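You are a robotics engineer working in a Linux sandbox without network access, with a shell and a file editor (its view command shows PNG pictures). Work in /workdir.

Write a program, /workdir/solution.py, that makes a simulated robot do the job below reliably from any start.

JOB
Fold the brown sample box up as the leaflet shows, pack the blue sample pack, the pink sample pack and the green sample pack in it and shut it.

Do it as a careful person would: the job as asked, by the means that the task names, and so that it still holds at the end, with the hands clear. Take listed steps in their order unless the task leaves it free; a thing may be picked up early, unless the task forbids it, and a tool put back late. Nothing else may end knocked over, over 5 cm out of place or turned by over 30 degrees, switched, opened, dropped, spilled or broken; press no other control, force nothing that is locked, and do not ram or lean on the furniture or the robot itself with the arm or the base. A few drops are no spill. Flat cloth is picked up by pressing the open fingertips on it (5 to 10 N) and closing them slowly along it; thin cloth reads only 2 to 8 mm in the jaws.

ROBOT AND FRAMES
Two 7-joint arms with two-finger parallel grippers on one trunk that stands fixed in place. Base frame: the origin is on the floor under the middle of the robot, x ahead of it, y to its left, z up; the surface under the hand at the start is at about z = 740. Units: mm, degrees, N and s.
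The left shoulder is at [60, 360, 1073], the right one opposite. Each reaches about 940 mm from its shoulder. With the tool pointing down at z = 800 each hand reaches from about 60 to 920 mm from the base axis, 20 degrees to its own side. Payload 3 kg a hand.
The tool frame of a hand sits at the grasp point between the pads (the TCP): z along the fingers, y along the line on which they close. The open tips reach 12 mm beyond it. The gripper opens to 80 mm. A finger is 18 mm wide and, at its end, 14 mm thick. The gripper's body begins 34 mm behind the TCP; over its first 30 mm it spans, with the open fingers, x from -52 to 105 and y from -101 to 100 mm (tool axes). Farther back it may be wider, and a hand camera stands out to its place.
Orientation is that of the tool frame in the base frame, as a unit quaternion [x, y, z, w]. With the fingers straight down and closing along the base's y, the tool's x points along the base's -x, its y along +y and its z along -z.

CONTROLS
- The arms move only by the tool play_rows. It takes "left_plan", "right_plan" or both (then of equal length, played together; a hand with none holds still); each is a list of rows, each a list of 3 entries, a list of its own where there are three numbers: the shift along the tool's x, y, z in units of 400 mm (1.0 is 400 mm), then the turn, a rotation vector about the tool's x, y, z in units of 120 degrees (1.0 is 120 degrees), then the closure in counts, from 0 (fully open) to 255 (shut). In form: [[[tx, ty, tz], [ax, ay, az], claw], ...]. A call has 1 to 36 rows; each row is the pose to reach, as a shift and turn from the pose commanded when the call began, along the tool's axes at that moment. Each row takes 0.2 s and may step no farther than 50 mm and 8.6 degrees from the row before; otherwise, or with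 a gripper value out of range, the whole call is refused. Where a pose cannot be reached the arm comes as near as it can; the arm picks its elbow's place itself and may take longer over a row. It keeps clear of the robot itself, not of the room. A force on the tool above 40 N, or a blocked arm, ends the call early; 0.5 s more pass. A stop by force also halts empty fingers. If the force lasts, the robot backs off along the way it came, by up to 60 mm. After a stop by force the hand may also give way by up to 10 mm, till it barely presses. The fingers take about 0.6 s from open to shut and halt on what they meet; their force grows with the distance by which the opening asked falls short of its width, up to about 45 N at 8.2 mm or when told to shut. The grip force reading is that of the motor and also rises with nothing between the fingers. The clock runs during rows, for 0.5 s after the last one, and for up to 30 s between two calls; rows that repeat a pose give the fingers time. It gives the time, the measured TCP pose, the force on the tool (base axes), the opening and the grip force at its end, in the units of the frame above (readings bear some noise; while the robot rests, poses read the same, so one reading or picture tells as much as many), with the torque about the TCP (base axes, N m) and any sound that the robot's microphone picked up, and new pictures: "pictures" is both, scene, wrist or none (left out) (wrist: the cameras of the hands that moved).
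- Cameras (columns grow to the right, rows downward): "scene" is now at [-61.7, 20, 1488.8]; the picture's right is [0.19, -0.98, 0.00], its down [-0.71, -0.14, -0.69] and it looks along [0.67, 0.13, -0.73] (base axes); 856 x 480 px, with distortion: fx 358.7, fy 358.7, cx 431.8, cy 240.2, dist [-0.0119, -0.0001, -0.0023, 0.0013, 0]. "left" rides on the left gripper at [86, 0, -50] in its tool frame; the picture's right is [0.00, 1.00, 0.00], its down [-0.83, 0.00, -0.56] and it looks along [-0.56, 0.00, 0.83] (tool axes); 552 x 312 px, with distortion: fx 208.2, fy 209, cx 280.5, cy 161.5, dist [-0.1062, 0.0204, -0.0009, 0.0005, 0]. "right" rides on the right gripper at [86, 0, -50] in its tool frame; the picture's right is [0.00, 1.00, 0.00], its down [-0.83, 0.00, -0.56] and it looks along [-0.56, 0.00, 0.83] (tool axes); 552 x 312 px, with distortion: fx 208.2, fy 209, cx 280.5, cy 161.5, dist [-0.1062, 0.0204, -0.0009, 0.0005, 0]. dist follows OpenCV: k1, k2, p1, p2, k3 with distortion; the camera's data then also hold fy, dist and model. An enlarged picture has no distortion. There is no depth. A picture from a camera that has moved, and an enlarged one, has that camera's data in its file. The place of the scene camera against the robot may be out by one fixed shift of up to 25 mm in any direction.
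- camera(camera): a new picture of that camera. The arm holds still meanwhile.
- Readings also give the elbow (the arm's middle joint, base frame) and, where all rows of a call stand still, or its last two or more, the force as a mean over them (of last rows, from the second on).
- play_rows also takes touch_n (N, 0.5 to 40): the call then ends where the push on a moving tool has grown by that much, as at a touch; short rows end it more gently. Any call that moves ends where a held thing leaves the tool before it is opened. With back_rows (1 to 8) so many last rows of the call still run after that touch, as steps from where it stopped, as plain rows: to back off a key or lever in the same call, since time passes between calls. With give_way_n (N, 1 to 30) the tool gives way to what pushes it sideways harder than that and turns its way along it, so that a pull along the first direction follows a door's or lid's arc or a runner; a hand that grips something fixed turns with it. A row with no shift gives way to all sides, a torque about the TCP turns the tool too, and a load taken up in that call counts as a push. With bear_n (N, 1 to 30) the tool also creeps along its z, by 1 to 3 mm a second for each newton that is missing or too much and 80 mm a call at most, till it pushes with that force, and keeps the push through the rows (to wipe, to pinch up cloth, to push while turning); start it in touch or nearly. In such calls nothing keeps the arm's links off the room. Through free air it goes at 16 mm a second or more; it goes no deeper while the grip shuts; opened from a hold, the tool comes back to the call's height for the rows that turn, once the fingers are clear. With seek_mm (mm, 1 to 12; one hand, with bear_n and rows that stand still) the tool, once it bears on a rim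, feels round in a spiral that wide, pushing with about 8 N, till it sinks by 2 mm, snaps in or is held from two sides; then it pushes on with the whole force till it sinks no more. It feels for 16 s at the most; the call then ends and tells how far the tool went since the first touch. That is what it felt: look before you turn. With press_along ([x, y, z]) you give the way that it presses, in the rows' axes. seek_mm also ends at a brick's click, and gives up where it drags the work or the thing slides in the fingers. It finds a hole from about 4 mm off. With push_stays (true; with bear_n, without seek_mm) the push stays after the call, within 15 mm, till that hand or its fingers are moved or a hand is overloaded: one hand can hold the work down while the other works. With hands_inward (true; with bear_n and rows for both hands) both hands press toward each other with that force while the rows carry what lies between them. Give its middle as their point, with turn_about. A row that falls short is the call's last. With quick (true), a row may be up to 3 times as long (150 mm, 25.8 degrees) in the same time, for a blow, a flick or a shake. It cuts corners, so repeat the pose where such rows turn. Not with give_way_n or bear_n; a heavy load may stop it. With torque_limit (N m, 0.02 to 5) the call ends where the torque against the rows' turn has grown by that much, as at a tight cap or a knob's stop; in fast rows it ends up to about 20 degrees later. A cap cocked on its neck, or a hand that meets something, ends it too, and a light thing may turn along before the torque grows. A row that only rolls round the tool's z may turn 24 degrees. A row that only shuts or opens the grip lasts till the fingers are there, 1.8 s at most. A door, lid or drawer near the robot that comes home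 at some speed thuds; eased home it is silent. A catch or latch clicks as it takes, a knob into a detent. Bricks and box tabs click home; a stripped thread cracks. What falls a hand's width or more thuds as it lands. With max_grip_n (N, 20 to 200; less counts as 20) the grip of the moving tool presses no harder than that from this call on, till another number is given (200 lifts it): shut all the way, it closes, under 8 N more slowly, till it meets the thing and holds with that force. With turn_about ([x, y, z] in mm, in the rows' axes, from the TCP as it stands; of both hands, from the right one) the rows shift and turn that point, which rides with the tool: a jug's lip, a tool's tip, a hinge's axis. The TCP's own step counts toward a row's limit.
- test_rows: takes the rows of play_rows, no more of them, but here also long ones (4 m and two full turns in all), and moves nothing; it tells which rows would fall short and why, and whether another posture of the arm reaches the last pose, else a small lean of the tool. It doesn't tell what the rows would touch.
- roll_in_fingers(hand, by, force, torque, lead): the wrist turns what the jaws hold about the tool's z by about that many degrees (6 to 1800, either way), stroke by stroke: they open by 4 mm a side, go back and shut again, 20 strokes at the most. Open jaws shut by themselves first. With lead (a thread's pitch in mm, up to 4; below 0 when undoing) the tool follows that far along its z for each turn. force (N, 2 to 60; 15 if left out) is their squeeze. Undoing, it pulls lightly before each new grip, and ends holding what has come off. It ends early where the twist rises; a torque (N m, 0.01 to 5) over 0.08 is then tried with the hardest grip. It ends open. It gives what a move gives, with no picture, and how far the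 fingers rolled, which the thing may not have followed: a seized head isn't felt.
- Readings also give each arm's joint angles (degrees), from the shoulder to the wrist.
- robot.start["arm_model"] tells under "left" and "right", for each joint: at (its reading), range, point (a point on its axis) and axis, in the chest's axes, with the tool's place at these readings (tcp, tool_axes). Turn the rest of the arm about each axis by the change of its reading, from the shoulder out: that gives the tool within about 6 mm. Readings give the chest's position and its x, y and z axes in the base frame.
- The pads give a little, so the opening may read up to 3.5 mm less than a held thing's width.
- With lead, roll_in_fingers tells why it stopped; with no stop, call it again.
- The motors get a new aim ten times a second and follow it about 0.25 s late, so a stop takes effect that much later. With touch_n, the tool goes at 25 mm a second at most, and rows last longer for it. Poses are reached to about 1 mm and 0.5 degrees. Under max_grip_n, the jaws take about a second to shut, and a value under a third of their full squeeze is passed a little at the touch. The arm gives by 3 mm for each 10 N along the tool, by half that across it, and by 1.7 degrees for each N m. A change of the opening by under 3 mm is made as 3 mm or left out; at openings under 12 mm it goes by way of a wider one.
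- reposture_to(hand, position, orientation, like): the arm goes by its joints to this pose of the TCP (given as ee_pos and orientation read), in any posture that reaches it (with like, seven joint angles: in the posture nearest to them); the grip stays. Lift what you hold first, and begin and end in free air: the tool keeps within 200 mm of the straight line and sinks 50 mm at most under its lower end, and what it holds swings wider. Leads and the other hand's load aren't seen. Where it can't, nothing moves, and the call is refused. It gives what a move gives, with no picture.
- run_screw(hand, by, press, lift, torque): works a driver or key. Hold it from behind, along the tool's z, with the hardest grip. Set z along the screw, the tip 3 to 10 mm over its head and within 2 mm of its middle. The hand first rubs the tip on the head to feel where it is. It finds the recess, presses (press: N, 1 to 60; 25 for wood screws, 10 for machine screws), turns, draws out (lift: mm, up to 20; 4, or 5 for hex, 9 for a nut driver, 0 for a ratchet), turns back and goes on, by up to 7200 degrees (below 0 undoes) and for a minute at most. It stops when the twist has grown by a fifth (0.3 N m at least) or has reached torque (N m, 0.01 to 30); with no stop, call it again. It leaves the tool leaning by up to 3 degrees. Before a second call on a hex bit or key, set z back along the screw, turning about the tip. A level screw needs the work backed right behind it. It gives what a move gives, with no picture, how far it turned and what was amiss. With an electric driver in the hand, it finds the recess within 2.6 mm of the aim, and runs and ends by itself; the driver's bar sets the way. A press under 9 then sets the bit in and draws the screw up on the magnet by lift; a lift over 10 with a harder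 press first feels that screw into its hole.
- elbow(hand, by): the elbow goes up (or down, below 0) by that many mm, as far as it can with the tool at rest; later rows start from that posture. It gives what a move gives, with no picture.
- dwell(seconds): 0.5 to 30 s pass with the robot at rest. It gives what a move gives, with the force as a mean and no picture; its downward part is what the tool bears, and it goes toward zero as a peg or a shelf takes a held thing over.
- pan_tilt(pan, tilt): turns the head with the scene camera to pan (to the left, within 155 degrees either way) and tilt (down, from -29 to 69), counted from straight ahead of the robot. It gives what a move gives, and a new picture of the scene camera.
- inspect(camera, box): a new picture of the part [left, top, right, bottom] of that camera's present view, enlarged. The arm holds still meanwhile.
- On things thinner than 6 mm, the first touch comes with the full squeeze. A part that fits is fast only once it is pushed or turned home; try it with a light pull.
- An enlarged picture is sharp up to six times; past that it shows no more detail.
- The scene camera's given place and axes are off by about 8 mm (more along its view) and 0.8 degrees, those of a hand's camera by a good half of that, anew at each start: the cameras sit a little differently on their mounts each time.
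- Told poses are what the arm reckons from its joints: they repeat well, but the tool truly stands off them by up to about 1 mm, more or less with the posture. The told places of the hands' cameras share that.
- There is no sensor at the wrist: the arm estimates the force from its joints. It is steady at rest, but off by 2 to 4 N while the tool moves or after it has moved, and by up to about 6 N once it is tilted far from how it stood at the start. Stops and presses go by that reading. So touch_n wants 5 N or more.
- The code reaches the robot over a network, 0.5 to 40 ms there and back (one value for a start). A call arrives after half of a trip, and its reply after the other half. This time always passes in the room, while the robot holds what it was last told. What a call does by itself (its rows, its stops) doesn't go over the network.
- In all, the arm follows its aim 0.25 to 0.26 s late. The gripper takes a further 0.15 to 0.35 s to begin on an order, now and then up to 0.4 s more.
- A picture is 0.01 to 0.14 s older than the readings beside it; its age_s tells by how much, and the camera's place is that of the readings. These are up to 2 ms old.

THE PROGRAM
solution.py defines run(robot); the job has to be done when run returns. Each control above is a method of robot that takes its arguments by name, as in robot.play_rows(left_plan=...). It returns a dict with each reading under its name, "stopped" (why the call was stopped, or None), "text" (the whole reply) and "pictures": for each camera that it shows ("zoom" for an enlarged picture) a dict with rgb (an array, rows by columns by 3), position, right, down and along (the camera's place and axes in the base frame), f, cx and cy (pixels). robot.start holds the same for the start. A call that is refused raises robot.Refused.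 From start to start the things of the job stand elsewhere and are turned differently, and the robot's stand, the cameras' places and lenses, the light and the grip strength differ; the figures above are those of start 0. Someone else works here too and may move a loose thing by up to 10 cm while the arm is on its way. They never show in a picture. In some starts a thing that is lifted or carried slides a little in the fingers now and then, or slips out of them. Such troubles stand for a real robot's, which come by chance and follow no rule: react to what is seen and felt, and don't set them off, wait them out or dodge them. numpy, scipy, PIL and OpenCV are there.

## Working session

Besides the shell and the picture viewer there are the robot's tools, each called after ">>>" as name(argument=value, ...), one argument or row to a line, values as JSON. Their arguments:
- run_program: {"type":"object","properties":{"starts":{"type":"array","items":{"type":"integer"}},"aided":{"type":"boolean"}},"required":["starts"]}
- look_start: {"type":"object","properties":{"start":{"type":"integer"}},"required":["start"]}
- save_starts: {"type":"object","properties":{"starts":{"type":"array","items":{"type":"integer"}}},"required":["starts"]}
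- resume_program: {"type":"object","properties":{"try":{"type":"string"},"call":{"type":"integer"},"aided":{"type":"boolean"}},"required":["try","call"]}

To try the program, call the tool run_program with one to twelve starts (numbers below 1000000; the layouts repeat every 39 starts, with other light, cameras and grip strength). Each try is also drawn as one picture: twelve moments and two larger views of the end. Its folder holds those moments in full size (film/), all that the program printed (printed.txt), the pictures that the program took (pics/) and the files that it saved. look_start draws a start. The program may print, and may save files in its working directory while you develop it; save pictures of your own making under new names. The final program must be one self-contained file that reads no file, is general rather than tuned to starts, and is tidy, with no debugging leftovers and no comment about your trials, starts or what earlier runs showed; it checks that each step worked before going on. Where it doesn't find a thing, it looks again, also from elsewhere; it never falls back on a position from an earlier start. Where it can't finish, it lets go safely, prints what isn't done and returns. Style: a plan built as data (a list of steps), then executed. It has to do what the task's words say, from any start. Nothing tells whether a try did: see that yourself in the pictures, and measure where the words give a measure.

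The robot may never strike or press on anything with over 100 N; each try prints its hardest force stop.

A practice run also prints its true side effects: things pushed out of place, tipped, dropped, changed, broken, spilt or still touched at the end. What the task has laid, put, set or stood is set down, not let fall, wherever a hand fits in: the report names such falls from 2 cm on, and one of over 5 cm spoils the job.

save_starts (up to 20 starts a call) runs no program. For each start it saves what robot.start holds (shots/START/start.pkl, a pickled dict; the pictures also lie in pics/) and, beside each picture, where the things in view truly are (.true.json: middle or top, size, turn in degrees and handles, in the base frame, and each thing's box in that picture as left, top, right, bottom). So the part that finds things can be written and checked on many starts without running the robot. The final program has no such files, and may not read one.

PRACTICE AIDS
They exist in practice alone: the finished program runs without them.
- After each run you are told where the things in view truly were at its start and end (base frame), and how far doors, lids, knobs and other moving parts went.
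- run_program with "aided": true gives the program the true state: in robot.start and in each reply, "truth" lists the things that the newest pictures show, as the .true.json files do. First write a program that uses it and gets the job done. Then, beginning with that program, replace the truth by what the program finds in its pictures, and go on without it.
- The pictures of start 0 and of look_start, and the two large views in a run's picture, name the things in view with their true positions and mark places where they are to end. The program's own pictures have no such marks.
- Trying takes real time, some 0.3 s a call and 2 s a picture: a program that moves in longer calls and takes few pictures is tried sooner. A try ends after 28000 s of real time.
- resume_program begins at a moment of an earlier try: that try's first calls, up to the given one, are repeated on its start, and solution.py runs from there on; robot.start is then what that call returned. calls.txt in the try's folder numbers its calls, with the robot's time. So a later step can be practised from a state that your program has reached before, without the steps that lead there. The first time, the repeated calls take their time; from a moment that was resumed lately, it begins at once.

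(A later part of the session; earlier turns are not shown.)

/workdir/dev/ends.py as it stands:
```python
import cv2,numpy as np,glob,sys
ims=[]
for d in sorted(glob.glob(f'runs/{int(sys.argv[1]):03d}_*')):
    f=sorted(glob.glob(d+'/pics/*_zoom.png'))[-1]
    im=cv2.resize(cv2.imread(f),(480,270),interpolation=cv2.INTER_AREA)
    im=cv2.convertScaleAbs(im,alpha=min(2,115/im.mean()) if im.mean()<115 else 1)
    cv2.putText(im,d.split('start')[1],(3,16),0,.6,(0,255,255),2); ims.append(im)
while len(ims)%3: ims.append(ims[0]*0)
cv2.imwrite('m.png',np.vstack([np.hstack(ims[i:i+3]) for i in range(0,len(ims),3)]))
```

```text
truly, at the start (base frame, mm): brown sample box middle [641.0, -136.0, 741.0], turned -149.0 degrees; blue sample pack middle [607.0, 206.0, 749.0], turned -6.0 degrees; brown sample box inside top [642.0, -137.0, 743.0], turned -149.0 degrees; pink sample pack middle [796.0, 250.0, 749.0], turned 131.0 degrees; green sample pack middle [762.0, 109.0, 749.0], turned 80.0 degrees; brown sample box back wall middle [695.0, -227.0, 741.0], turned to -0.0 degrees (shut 90.0, open 0.0); brown sample box right side middle [542.0, -195.0, 741.0], turned to 0.0 degrees (shut 90.0, open 0.0); brown sample box right back ear middle [596.0, -285.0, 741.0], turned to 0.0 degrees (shut 90.0, open 0.0); brown sample box front wall middle [587.0, -45.0, 741.0], turned to -0.0 degrees (shut 90.0, open 0.0); brown sample box left side middle [740.0, -77.0, 741.0], turned to 0.0 degrees (shut 90.0, open 0.0); brown sample box right front ear middle [487.0, -103.0, 741.0], turned to -0.0 degrees (shut 90.0, open 0.0); brown sample box left back ear middle [794.0, -167.0, 741.0], turned to 0.0 degrees (shut 90.0, open 0.0); brown sample box wall top middle [573.0, -21.0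, 741.0], turned to -0.0 degrees (shut 90.0, open 0.0); brown sample box lid middle [747.0, -313.0, 741.0], turned to 0.0 degrees (shut 90.0, open 0.0); brown sample box right lid wing middle [658.0, -370.0, 741.0], turned to 0.0 degrees (shut 90.0, open 0.0); brown sample box inner wall middle [559.0, 2.0, 741.0], turned to 0.0 degrees (shut 90.0, open 0.0)
truly, at the end (base frame, mm): brown sample box middle [607.0, -37.0, 741.0], turned 179.0 degrees; blue sample pack middle [657.0, -36.0, 752.0], turned 88.0 degrees; pink sample pack middle [616.0, -38.0, 752.0], turned 89.0 degrees; green sample pack middle [567.0, -35.0, 752.0], turned 89.0 degrees; brown sample box right back ear middle [541.0, -114.0, 766.0], turned to 89.4 degrees (shut 90.0, open 0.0); brown sample box back wall middle [606.0, -119.0, 766.0], turned to 87.9 degrees (shut 90.0, open 0.0)
truly, parts that move: brown sample box back wall turns from 90 (shut) to 0 (open) degrees: -0 at the start, -1.1 to 90.5 on the way, 87.9 at the end; brown sample box right side turns from 90 (shut) to 0 (open) degrees: 0 at the start, 0 to 136.6 on the way, 89.6 at the end; brown sample box right back ear turns from 90 (shut) to 0 (open) degrees: 0 at the start, -4.2 to 162.1 on the way, 89.4 at the end; brown sample box front wall turns from 90 (shut) to 0 (open) degrees: -0 at the start, -0 to 90.8 on the way, 89.4 at the end; brown sample box left side turns from 90 (shut) to 0 (open) degrees: 0 at the start, 0 to 137.7 on the way, 89.6 at the end; brown sample box right front ear turns from 90 (shut) to 0 (open) degrees: -0 at the start, -4.2 to 136 on the way, 89.6 at the end; brown sample box left back ear turns from 90 (shut) to 0 (open) degrees: 0 at the start, -6.6 to 165.3 on the way, 89.4 at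 the end; brown sample box wall top turns from 90 (shut) to 0 (open) degrees: -0 at the start, -0.4 to 87.7 on the way, 87.1 at the end

start 4094: the program ran to its end; ended at 787 s after 424 calls; force stops 1, the hardest at 40 N; side effects: none; picture: runs/135_start4094/film.png
truly, at the start (base frame, mm): brown sample box middle [649.0, -147.0, 741.0], turned 142.0 degrees; blue sample pack middle [650.0, 159.0, 749.0], turned -18.0 degrees; brown sample box inside top [648.0, -148.0, 743.0], turned 142.0 degrees; pink sample pack middle [842.0, 187.0, 749.0], turned -109.0 degrees; green sample pack middle [541.0, 123.0, 749.0], turned -85.0 degrees; brown sample box back wall middle [583.0, -230.0, 741.0], turned to -0.0 degrees (shut 90.0, open 0.0); brown sample box left side middle [740.0, -218.0, 741.0], turned to 0.0 degrees (shut 90.0, open 0.0); brown sample box left back ear middle [674.0, -301.0, 741.0], turned to 0.0 degrees (shut 90.0, open 0.0); brown sample box right side middle [558.0, -75.0, 741.0], turned to 0.0 degrees (shut 90.0, open 0.0); brown sample box front wall middle [714.0, -64.0, 741.0], turned to -0.0 degrees (shut 90.0, open 0.0); brown sample box right back ear middle [493.0, -158.0, 741.0], turned to 0.0 degrees (shut 90.0, open 0.0); brown sample box lid middle [521.0, -309.0, 741.0], turned to -0.0 degrees (shut 90.0, open 0.0); brown sample box left front ear middle [806.0, -134.0, 741.0], turned to -0.0 degrees (shut 90.0, open 0.0); brown sample box wall top middle [731.0, -42.0, 741.0], turned to -0.0 degrees (shut 90.0, open 0.0); brown sample box left lid wing middle [602.0, -377.0, 741.0], turned to 0.0 degrees (shut 90.0, open 0.0); brown sample box inner wall middle [748.0, -21.0, 741.0], turned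 to -0.0 degrees (shut 90.0, open 0.0)
truly, at the end (base frame, mm): brown sample box middle [601.0, -40.0, 741.0], turned 179.0 degrees; blue sample pack middle [650.0, -44.0, 752.0], turned -91.0 degrees; pink sample pack middle [609.0, -51.0, 752.0], turned -91.0 degrees; green sample pack middle [560.0, -41.0, 752.0], turned -91.0 degrees; brown sample box right back ear middle [536.0, -118.0, 766.0], turned to 89.5 degrees (shut 90.0, open 0.0); brown sample box back wall middle [600.0, -122.0, 766.0], turned to 88.3 degrees (shut 90.0, open 0.0)
truly, parts that move: brown sample box back wall turns from 90 (shut) to 0 (open) degrees: -0 at the start, -0.5 to 90.5 on the way, 88.3 at the end; brown sample box left side turns from 90 (shut) to 0 (open) degrees: 0 at the start, 0 to 138.1 on the way, 89.6 at the end; brown sample box left back ear turns from 90 (shut) to 0 (open) degrees: 0 at the start, -7.4 to 166.5 on the way, 89.5 at the end; brown sample box right side turns from 90 (shut) to 0 (open) degrees: 0 at the start, 0 to 137.8 on the way, 89.6 at the end; brown sample box front wall turns from 90 (shut) to 0 (open) degrees: -0 at the start, -1.1 to 90.9 on the way, 89.4 at the end; brown sample box right back ear turns from 90 (shut) to 0 (open) degrees: 0 at the start, -6.7 to 164.6 on the way, 89.5 at the end; brown sample box lid turns from 90 (shut) to 0 (open) degrees: -0 at the start, -1.1 to 94.2 on the way, 94.2 at the end; brown sample box left front ear turns from 90 (shut) to 0 (open) degrees: -0 at the start, -7.4 to 134.8 on the way, 89.6 at the end
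roll the inner wall over: stopped in row 4 (left hand): the force on the tool passed its limit at 40 N (the readings are from after the stop); the commanded pose is now the measured one
```

```bash
cd /workdir && python3 dev/ends.py 135; for d in runs/135_*; do echo "== $d"; cat $d/printed.txt; done
```

```text
== runs/135_start4057
== runs/135_start4058
shut the lid: stopped in row 2 (left hand): the force on the tool passed its limit at 40 N (the readings are from after the stop); the commanded pose is now the measured one
== runs/135_start4060
== runs/135_start4062
fold the front ears in: stopped in row 1 (right hand): the force on the tool passed its limit at 40 N (the readings are from after the stop); the commanded pose is now the measured one
== runs/135_start4063
fold the near side up: the fingertip has slipped off the edge
== runs/135_start4064
== runs/135_start4065
pack the pink pack: stopped in row 8 (left hand): the held thing left the tool; the commanded pose is now the measured one
== runs/135_start4066
== runs/135_start4067
fold the near side up: stopped in row 8 (left hand): the force on the tool passed its limit at 40 N (the readings are from after the stop); the commanded pose is now the measured one
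fold the near side up: stopped in row 2 (left hand): the force on the tool passed its limit at 40 N (the readings are from after the stop); the commanded pose is now the measured one
pack the blue pack: stopped in row 4 (left hand): the held thing left the tool; the commanded pose is now the measured one
== runs/135_start4068
fold the near side up: stopped in row 3 (left hand): the force on the tool passed its limit at 40 N (the readings are from after the stop); the commanded pose is now the measured one
fold the near side up: stopped in row 3 (left hand): the force on the tool passed its limit at 40 N (the readings are from after the stop); the commanded pose is now the measured one
== runs/135_start4087
== runs/135_start4094
roll the inner wall over: stopped in row 4 (left hand): the force on the tool passed its limit at 40 N (the readings are from after the stop); the commanded pose is now the measured one
```

View /workdir/m.png

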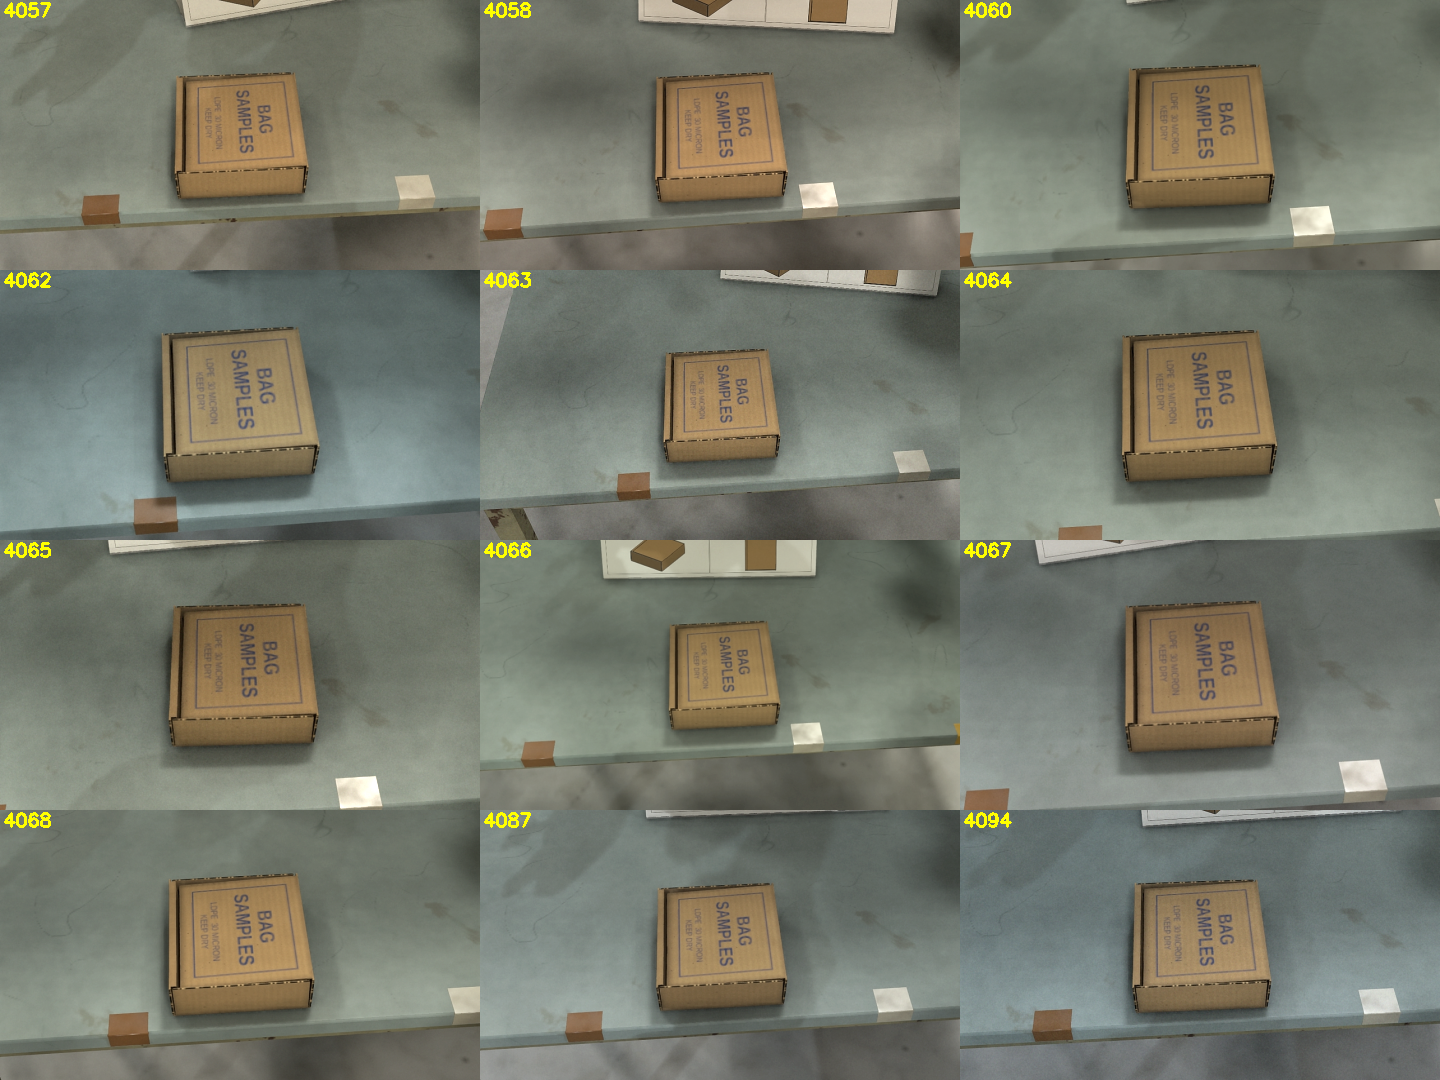

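```bash
cd /workdir && sed -n 1,470p solution.py
```

```text
"""Folds a flat mailer box up, packs three sample packs in it and shuts it.

Lengths are in mm and angles in degrees.  The box frame has its origin on the table under the
middle of the box's floor, y toward the lid and z up.  The box is worked on with the lid to the
robot's right, so that its +x side is the near one.
"""
from collections import namedtuple
from contextlib import suppress
from functools import partial
from itertools import chain

import cv2
import numpy as np
from scipy.optimize import least_squares
from scipy.spatial.transform import Rotation

TABLE = 740.0                 # height of the table top
CARD = 2.7                    # thickness of the card
PACK = (104.0, 40.0, 18.0)
COLOURS = ('blue', 'pink', 'green')

# The blank, as distances from the middle of the floor or between creases.
SIDE_X, END_Y, EAR_Y, WING_X = 91.5, 81.6, 78.2, 87.0
WALL, WALL_TOP, INNER_WALL, LID, FLAP, WING = 48.1, 6.8, 47.2, 153.0, 39.4, 39.5

# The hands.
HANDS = ('left', 'right')
TIP, FINGER, HALF_PAD = 11.7, 14.0, 9.0   # tip beyond the TCP, its thickness and half its width
SHOULDER = {'left': (60.0, 360.0), 'right': (60.0, -360.0)}
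UPRIGHT_REACH = (320, 775)    # from the shoulder, for a hand that points straight down at the table
GRIP_HEIGHT = 7.5             # of the fingertips over the underside of a gripped pack
RIGHT_OF_ROBOT = (0, -1)
REST_JOINTS = [-115.6, 49.4, 96.0, 144.3, -59.5, 61.2, -67.3]   # elbow out, clear of the view


class Trouble(Exception):
    """A step could not go on as planned."""


# ---------------------------------------------------------------------------------- geometry

def vec(*values):
    return np.array(values, float)


def unit(v):
    return np.asarray(v, float) / np.linalg.norm(v)


def heading(angle):
    return vec(np.cos(np.radians(angle)), np.sin(np.radians(angle)))


def wrap(angle, period=360):
    return (angle + period / 2) % period - period / 2


def turn(axis, angle):
    return Rotation.from_rotvec(unit(axis) * np.radians(angle)).as_matrix()


def angle_between(a, b):
    return np.degrees(Rotation.from_matrix(a.T @ b).magnitude())


def axes(z, x):
    """The orientation with this z axis and its x axis as near to x as can be."""
    z = unit(z)
    x = unit(x - z * np.dot(x, z))
    return np.column_stack([x, np.cross(z, x), z])


def sweep(first, last, step):
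    """Evenly spaced values from first to last, at most step apart."""
    return np.linspace(first, last, int(np.ceil(abs(last - first) / step)) + 1)


def clearance(a, b):
    """The distance, seen from above, between the hulls of two sets of points; below 0 where they overlap."""
    return ((b[:, :2] @ BEARINGS).min(0) - (a[:, :2] @ BEARINGS).max(0)).max()


BEARINGS = heading(np.arange(0, 360, 0.5))
UP = vec(0, 0, 1)
DOWNWARD = axes(-UP, vec(-1, 0, 0))


class Pose(namedtuple('Pose', 'p R gap')):
    """Place and orientation of a TCP, and the opening of its jaws."""

    def moved(self, shift):
        return self._replace(p=self.p + shift)

    def raised(self, height):
        return self.moved(UP * height)

    def opened(self, gap):
        return self._replace(gap=gap)


class Frame:
    """A place on the table and a turn about the vertical."""

    def __init__(self, x, y, yaw):
        self.x, self.y, self.yaw = x, y, yaw
        self.origin, self.R = vec(x, y, TABLE), turn(UP, yaw)

    def to_base(self, points):
        return self.origin + np.asarray(points, float) @ self.R.T

    def to_local(self, points):
        return (np.asarray(points, float) - self.origin) @ self.R

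    def tool(self, tip, z, x, gap=0):
        """The pose with the middle of the fingertips at tip; all given in this frame."""
        return Pose(self.to_base(tip - unit(z) * TIP), self.R @ axes(z, x), gap)

    def toward(self, other, share):
        return Frame(*(vec(self.x, self.y) * (1 - share) + vec(other.x, other.y) * share),
                     self.yaw + wrap(other.yaw - self.yaw) * share)

    def distance(self, other):
        return np.linalg.norm(self.origin - other.origin)

    def near(self, other, distance, angle):
        return self.distance(other) < distance and abs(wrap(self.yaw - other.yaw)) < angle


# -------------------------------------------------------------------------------------- arms

def other(hand):
    return 'right' if hand == 'left' else 'left'


def rest_pose(hand, gap):
    side = 1 if hand == 'left' else -1
    return Pose(vec(470, 500 * side, 930), turn(UP, -90 * side) @ DOWNWARD, gap)


def yaw_and_tilt(R, hand):
    """Splits an orientation into a turn within this wrist's range and a tilt vector."""
    axis = np.cross(-UP, R[:, 2])
    size = np.linalg.norm(axis)
    tilt = axis * np.arctan2(size, -R[2, 2]) / max(size, 1e-9)
    x = Rotation.from_rotvec(-tilt).apply(R[:, 0])
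    middle = -60 if hand == 'left' else 60
    return middle + wrap(np.degrees(np.arctan2(-x[1], -x[0])) - middle), tilt


def between(a, b, share):
    rotvec = Rotation.from_matrix(a.R.T @ b.R).as_rotvec()
    return Pose(a.p + (b.p - a.p) * share, a.R @ Rotation.from_rotvec(rotvec * share).as_matrix(), b.gap)


def row(start, pose):
    rotvec = Rotation.from_matrix(start.R.T @ pose.R).as_rotvec()
    return [(start.R.T @ (pose.p - start.p) / 400).tolist(), (np.degrees(rotvec) / 120).tolist(),
            int(round(255 * (1 - np.clip(pose.gap, 0, 80) / 80)))]


class Arms:
    """Moves the hands through poses given in the base frame."""

    def __init__(self, robot):
        self.robot, self.readings, self.clicks = robot, dict(robot.start), 0
        self.aim = {hand: self.measured(hand) for hand in HANDS}
        self.aim_is_exact = dict.fromkeys(HANDS, False)
        self.holder = 'right'     # the hand that steadies the work

    def call(self, control, **arguments):
        try:
            reply = getattr(self.robot, control)(**arguments)
        except self.robot.Refused as refusal:
            raise Trouble(f'{control} was refused: {refusal}')
        self.readings.update(reply)
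        self.clicks += sum(line.count('click') for line in reply['text'].split('\n') if 'heard' in line)
        return reply

    def measured(self, hand):
        R = Rotation.from_quat(self.readings[hand + '_orientation']).as_matrix()
        return Pose(vec(*self.readings[hand + '_ee_pos']), R, self.width(hand))

    def width(self, hand):
        return self.readings[hand + '_grip_width']

    def holds_pack(self, hand):
        return self.width(hand) > 30 and self.aim[hand].gap == 0

    def force(self, hand):
        return vec(*self.readings[hand + '_wrist_force'])

    def wait(self, seconds):
        self.call('dwell', seconds=seconds)

    def move(self, paths, step=45.0, **options):
        """Runs each hand along its list of poses, in rows of at most step mm."""
        rows, last = [], self.aim
        for poses in zip(*paths.values()):
            goal = dict(zip(paths, poses))
            count = max(max(np.linalg.norm(goal[h].p - last[h].p) / step,
                            angle_between(last[h].R, goal[h].R) / 8, 1) for h in goal)
            shares = np.linspace(0, 1, int(np.ceil(count)) + 1)[1:]
            rows += [{h: between(last[h], goal[h], share) for h in goal} for share in shares]
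            last = goal
        while rows:
            count = 1
            while count < min(36, len(rows)) and all(
                    angle_between(self.aim[h].R, rows[count][h].R) < 115 for h in paths):
                count += 1
            batch, rows = rows[:count], rows[count:]
            plans = {h + '_plan': [row(self.aim[h], r[h]) for r in batch] for h in paths}
            carrying = any(map(self.holds_pack, paths))
            reply = self.call('play_rows', **plans, **options)
            self.aim = {**self.aim, **batch[-1]}
            short = [line for line in reply['text'].split('\n') if 'out of reach' in line]
            if short or 'bear_n' in options:
                self.aim_is_exact.update(dict.fromkeys(paths, False))
            why = reply['stopped'] or (short[0] if short and not all(map(self.arrived, paths)) else None)
            if why:
                for hand in HANDS if 'limit' in why else paths:
                    self.aim[hand] = self.measured(hand).opened(self.aim[hand].gap)
                    self.aim_is_exact[hand] = False
                if carrying or 'held thing left' not in why:
                    raise Trouble(why)
                self.move({h: [batch[-1][h]] for h in paths}, step=min(step, 10), **options)

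    def given(self, hand):
        """How far the hand stands off its aim."""
        return self.measured(hand).p - self.aim[hand].p

    def arrived(self, hand):
        return np.linalg.norm(self.given(hand)) < 3 and angle_between(self.measured(hand).R, self.aim[hand].R) < 2

    def go(self, hand, *poses, **options):
        self.move({hand: poses}, **options)

    def grip(self, hand, gap, **options):
        self.go(hand, self.aim[hand].opened(gap), **options)

    def feel(self, hand, goal, force):
        """Goes straight toward goal; tells whether it touched something on the way."""
        start = self.aim[hand]
        try:
            self.go(hand, goal, step=5, touch_n=force)
        except Trouble as trouble:
            if 'as much as was asked' not in str(trouble):
                raise
            way = unit(goal.p - start.p)
            self.aim[hand] = goal._replace(p=start.p + way * (way @ (self.aim[hand].p - start.p)))
            return True
        return False

    def bear(self, hand, force, free):
        """Presses down with this force; free is the force read before the touch."""
        for _ in range(4):
            missing = force - (self.force(hand) - free)[2]
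            if abs(missing) < 1.5:
                break
            self.go(hand, self.aim[hand].raised(-np.clip(missing / 2.6, -6, 6)), step=2)

    def crossing(self, hand, goal, z, count):
        """Poses at the height z on the straight way to goal, turning within the wrist's range."""
        start = self.aim[hand]
        (yaw0, tilt0), (yaw1, tilt1) = yaw_and_tilt(start.R, hand), yaw_and_tilt(goal.R, hand)
        a, b = vec(*start.p[:2], z), vec(*goal.p[:2], z)
        poses = [start._replace(p=a)]
        for k in np.linspace(0, 1, count + 1)[1:]:
            tilt = Rotation.from_rotvec(tilt0 + (tilt1 - tilt0) * k).as_matrix()
            poses.append(Pose(a + (b - a) * k, tilt @ turn(UP, yaw0 + (yaw1 - yaw0) * k) @ DOWNWARD, goal.gap))
        return poses

    def travel(self, goals, height=110):
        """Rises to at least this height over the table, crosses over and comes down at the goals."""
        turns = [abs(yaw_and_tilt(goal.R, h)[0] - yaw_and_tilt(self.aim[h].R, h)[0]) for h, goal in goals.items()]
        count = int(max(turns) // 30) + 1
        self.move({h: self.crossing(h, goal, max(TABLE + height, self.aim[h].p[2], goal.p[2]), count) + [goal]
                   for h, goal in goals.items()})

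    def settle(self, hand):
        """Goes to the rest pose by the joints, which also makes the aim exact again."""
        pose = rest_pose(hand, self.aim[hand].gap)
        self.call('reposture_to', hand=hand, position=pose.p.tolist(), like=REST_JOINTS,
                  orientation=Rotation.from_matrix(pose.R).as_quat().tolist())
        self.aim[hand], self.aim_is_exact[hand] = pose, True

    def away(self, hands):
        return [hand for hand in hands if np.linalg.norm(self.aim[hand].p - rest_pose(hand, 0).p) > 1]

    def park(self, *hands):
        hands = hands or HANDS
        if self.away(hands):
            self.travel({hand: rest_pose(hand, self.aim[hand].gap) for hand in self.away(hands)})
        for hand in hands:
            bent = np.abs(np.subtract(self.readings[hand + '_joint angles'], REST_JOINTS)).max()
            if bent > 8 or not self.aim_is_exact[hand] or not self.arrived(hand):
                self.settle(hand)

    def release(self, hand):
        """Sets a held pack down, and opens jaws that are closed on anything else."""
        width = self.width(hand)
        if self.holds_pack(hand):
            self.feel(hand, self.aim[hand].raised(TABLE - self.aim[hand].p[2]), 7)
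            self.grip(hand, width + 6, max_grip_n=200)
        elif 1.5 < width < 30 or width > self.aim[hand].gap + 1.5:
            self.grip(hand, np.clip(42, width + 12, width + 30))

    def let_go(self):
        """Frees the hands, draws them back along their fingers (the steadying one last) and parks them."""
        for hand in self.away((other(self.holder), self.holder)):
            for _ in range(3):
                with suppress(Trouble):
                    self.release(hand)
                    self.go(hand, self.aim[hand].moved(-self.aim[hand].R[:, 2] * 60), step=15)
                    break
        for height in (230, 160):
            for hand in sorted(self.away(HANDS), key=lambda h: -self.aim[h].p[2]):
                with suppress(Trouble):
                    self.travel({hand: rest_pose(hand, self.aim[hand].gap)}, height)
        for hand in HANDS:
            self.settle(hand)


# ------------------------------------------------------------------------- model of the box

def mirrored(outline):
    return [(-x, y) for x, y in outline]


def symmetric(half):
    return half + mirrored(half[::-1])


def both_sides(name, parent, outline):
    """A pair of panels; {} in the parent's name stands for the side."""
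    return {f'{side} {name}': (parent.format(side), points)
            for side, points in (('near', outline), ('far', mirrored(outline)))}


# Each panel's parent and its outline on the flat blank, from one end of its crease to the other.
# The crease between the floor and the back wall stays on the table, and their angles count from it.
OUTLINES = {
    'floor': ('table', symmetric([(91.5, 81.6), (91.5, -81.6)])),
    **both_sides('side', 'floor', [(91.5, -78.2), (139.6, -78.2), (139.6, 78.2), (91.5, 78.2)]),
    **both_sides('front ear', '{} side', [(95, -78.2), (95, -139), (127.7, -139), (137.7, -119), (137.7, -78.2)]),
    **both_sides('back ear', '{} side', [(95, 78.2), (95, 134), (127.7, 134), (137.7, 114), (137.7, 78.2)]),
    'front wall': ('floor', symmetric([(93, -81.6), (93, -129.7)])),
    'wall top': ('front wall', symmetric([(88.5, -129.7), (88.5, -136.5)])),
    'inner wall': ('wall top', symmetric([(88.5, -136.5), (86, -184.5)])),
    'back wall': ('table', symmetric([(91.5, 81.6), (91.5, 129.7)])),
    'lid': ('back wall', symmetric([(87, 129.7), (87, 282.7)])),
    **both_sides('wing', 'lid', [(87, 133.5), (101, 141), (116, 158), (127, 180), (127, 262), (87, 276)]),
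    'flap': ('lid', symmetric([(83, 282.7), (70.5, 322)])),
}


class Panel:
    """A convex piece of the blank, in the box frame as it lies flat."""

    def __init__(self, parent, outline):
        points = np.array([(x, y, CARD / 2) for x, y in outline])
        edges = np.roll(points, -1, axis=0) - points
        normals = np.cross(edges, UP) / np.linalg.norm(edges, axis=1, keepdims=True)
        self.normals = normals * np.sign(normals[0] @ (points[0] - points.mean(0)))
        self.limits = (self.normals * points).sum(1)
        self.parent, self.hinge = parent, points[0]
        self.axis = np.cross(UP, self.normals[-1])
        self.corners = np.concatenate([points - UP * CARD / 2, points + UP * CARD / 2])
        samples = [(start + unit(edge) * way, normal) for start, edge, normal in zip(points, edges, self.normals)
                   for way in np.arange(RIM_STEP / 2, np.linalg.norm(edge), RIM_STEP)]
        self.rim, self.outward = map(np.array, zip(*samples))

    def contains(self, points):
        return (points @ self.normals.T < self.limits).all(1)

    def rim_clear_of(self, panels, distance):
        """The points of the rim, and their normals, that have none of these panels so far beyond them."""
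        free = ~np.any([panel.contains(self.rim + self.outward * distance) for panel in panels], axis=0)
        return self.rim[free], self.outward[free]


RIM_STEP = 2.5
PANELS = {name: Panel(*entry) for name, entry in OUTLINES.items()}
CUT_EDGES = {name: panel.rim_clear_of(PANELS.values(), 0.3) for name, panel in PANELS.items()}
BLANK_OUTLINE = [np.concatenate(part) for part in zip(*(p.rim_clear_of(PANELS.values(), 9) for p in PANELS.values()))]


def placed_panels(box, angles):
    """Turn and shift that take each panel from the flat blank to the base frame."""
    places = {}
    for name, panel in PANELS.items():
        (R, shift), fold = places.get(panel.parent, (box.R, box.origin)), turn(panel.axis, angles[name])
        places[name] = R @ fold, shift + R @ (panel.hinge - fold @ panel.hinge)
    return places


def solids(places):
    return [PANELS[name].corners @ R.T + shift for name, (R, shift) in places.items()]


def visible_cut_edges(places, eye):
    """Points on the cut edges that can be seen from eye, and how squarely each one is seen."""
    points = np.concatenate([CUT_EDGES[name][0] @ R.T + shift for name, (R, shift) in places.items()])
    normals = np.concatenate([CUT_EDGES[name][1] @ R.T for name, (R, _) in places.items()])
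    rays = (eye - points) / np.linalg.norm(eye - points, axis=1, keepdims=True)
    facing = (rays * normals).sum(1)
    points, rays, facing = points[facing > 0], rays[facing > 0], facing[facing > 0]
    for name, (R, shift) in places.items():
        start, way = (points - shift) @ R, rays @ R
        length = (CARD / 2 - start[:, 2]) / (way[:, 2] + 1e-9)
        facing[(length > 0.5) & PANELS[name].contains(start + way * length[:, None])] = 0
    return points, facing


class Pack(Frame):
    """A pack with the middle of its underside so far over the table, and one end raised by pitch."""

    def __init__(self, x, y, yaw, underside=0.0, pitch=0.0):
        super().__init__(x, y, yaw)
        self.underside, self.pitch = underside, pitch

    def corners(self):
        signs = [(a, b, c) for a in (-1, 1) for b in (-1, 1) for c in (-1, 1)]
        corners = signs * (vec(*PACK) / 2 - 0.7) @ turn((0, 1, 0), self.pitch)
        return self.to_base(corners + UP * (self.underside + PACK[2] / 2))


# ---------------------------------------------------------------------------------- pictures

# A tint is a pair of log colour ratios, which shade and exposure leave alone; these count from the table's.
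TINT_AXES = np.array([(0.75, 1), (-1, 0), (0.25, -1)], np.float32)
ROOM_TINT = (0.065, 0.05)       # the median of a wide view
TINTS = {'table': (0, 0), 'card': (0.12, 0.5), 'blue': (-0.11, -0.52), 'pink': (0.32, 0.22), 'green': (-0.24, -0.09)}

GRID = 4.0       # mm per cell in a map of the table
MAP_X, MAP_Y = np.meshgrid(np.arange(150, 1100, GRID), np.arange(-900, 750, GRID), indexing='ij')


def sample(image, pixels, outside=0.0):
    pixels = np.asarray(pixels, np.float32)
    grid = pixels if pixels.ndim == 3 else pixels[None]
    values = cv2.remap(image, grid, None, cv2.INTER_LINEAR, borderValue=outside)
    return values.reshape(pixels.shape[:-1] + image.shape[2:])


def filled(shape, outlines):
    """A mask of the convex hulls of these sets of pixels."""
    mask = np.zeros(shape, np.uint8)
    for pixels in outlines:
        cv2.fillConvexPoly(mask, cv2.convexHull((np.clip(pixels, -4000, 4000) * 16).astype(np.int32)), 1, shift=4)
    return mask


def disc(radius):
    return cv2.getStructuringElement(cv2.MORPH_ELLIPSE, (2 * radius + 1,) * 2)


def climb(score, start, steps, halvings=3):
    """Searches along one value after the other, in ever smaller steps; gives the best values and their score."""
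    values, best = np.array(start, float), score(start)
    for level in range(halvings + 1):
        for _ in range(6):
            before = best
            for step in np.diag(steps)[np.flatnonzero(steps)] / 2 ** level:
                for sign in (1, -1):
                    while (trial := score(values + sign * step)) > best:
                        values, best = values + sign * step, trial
            if best == before:
                break
    return values, best
```

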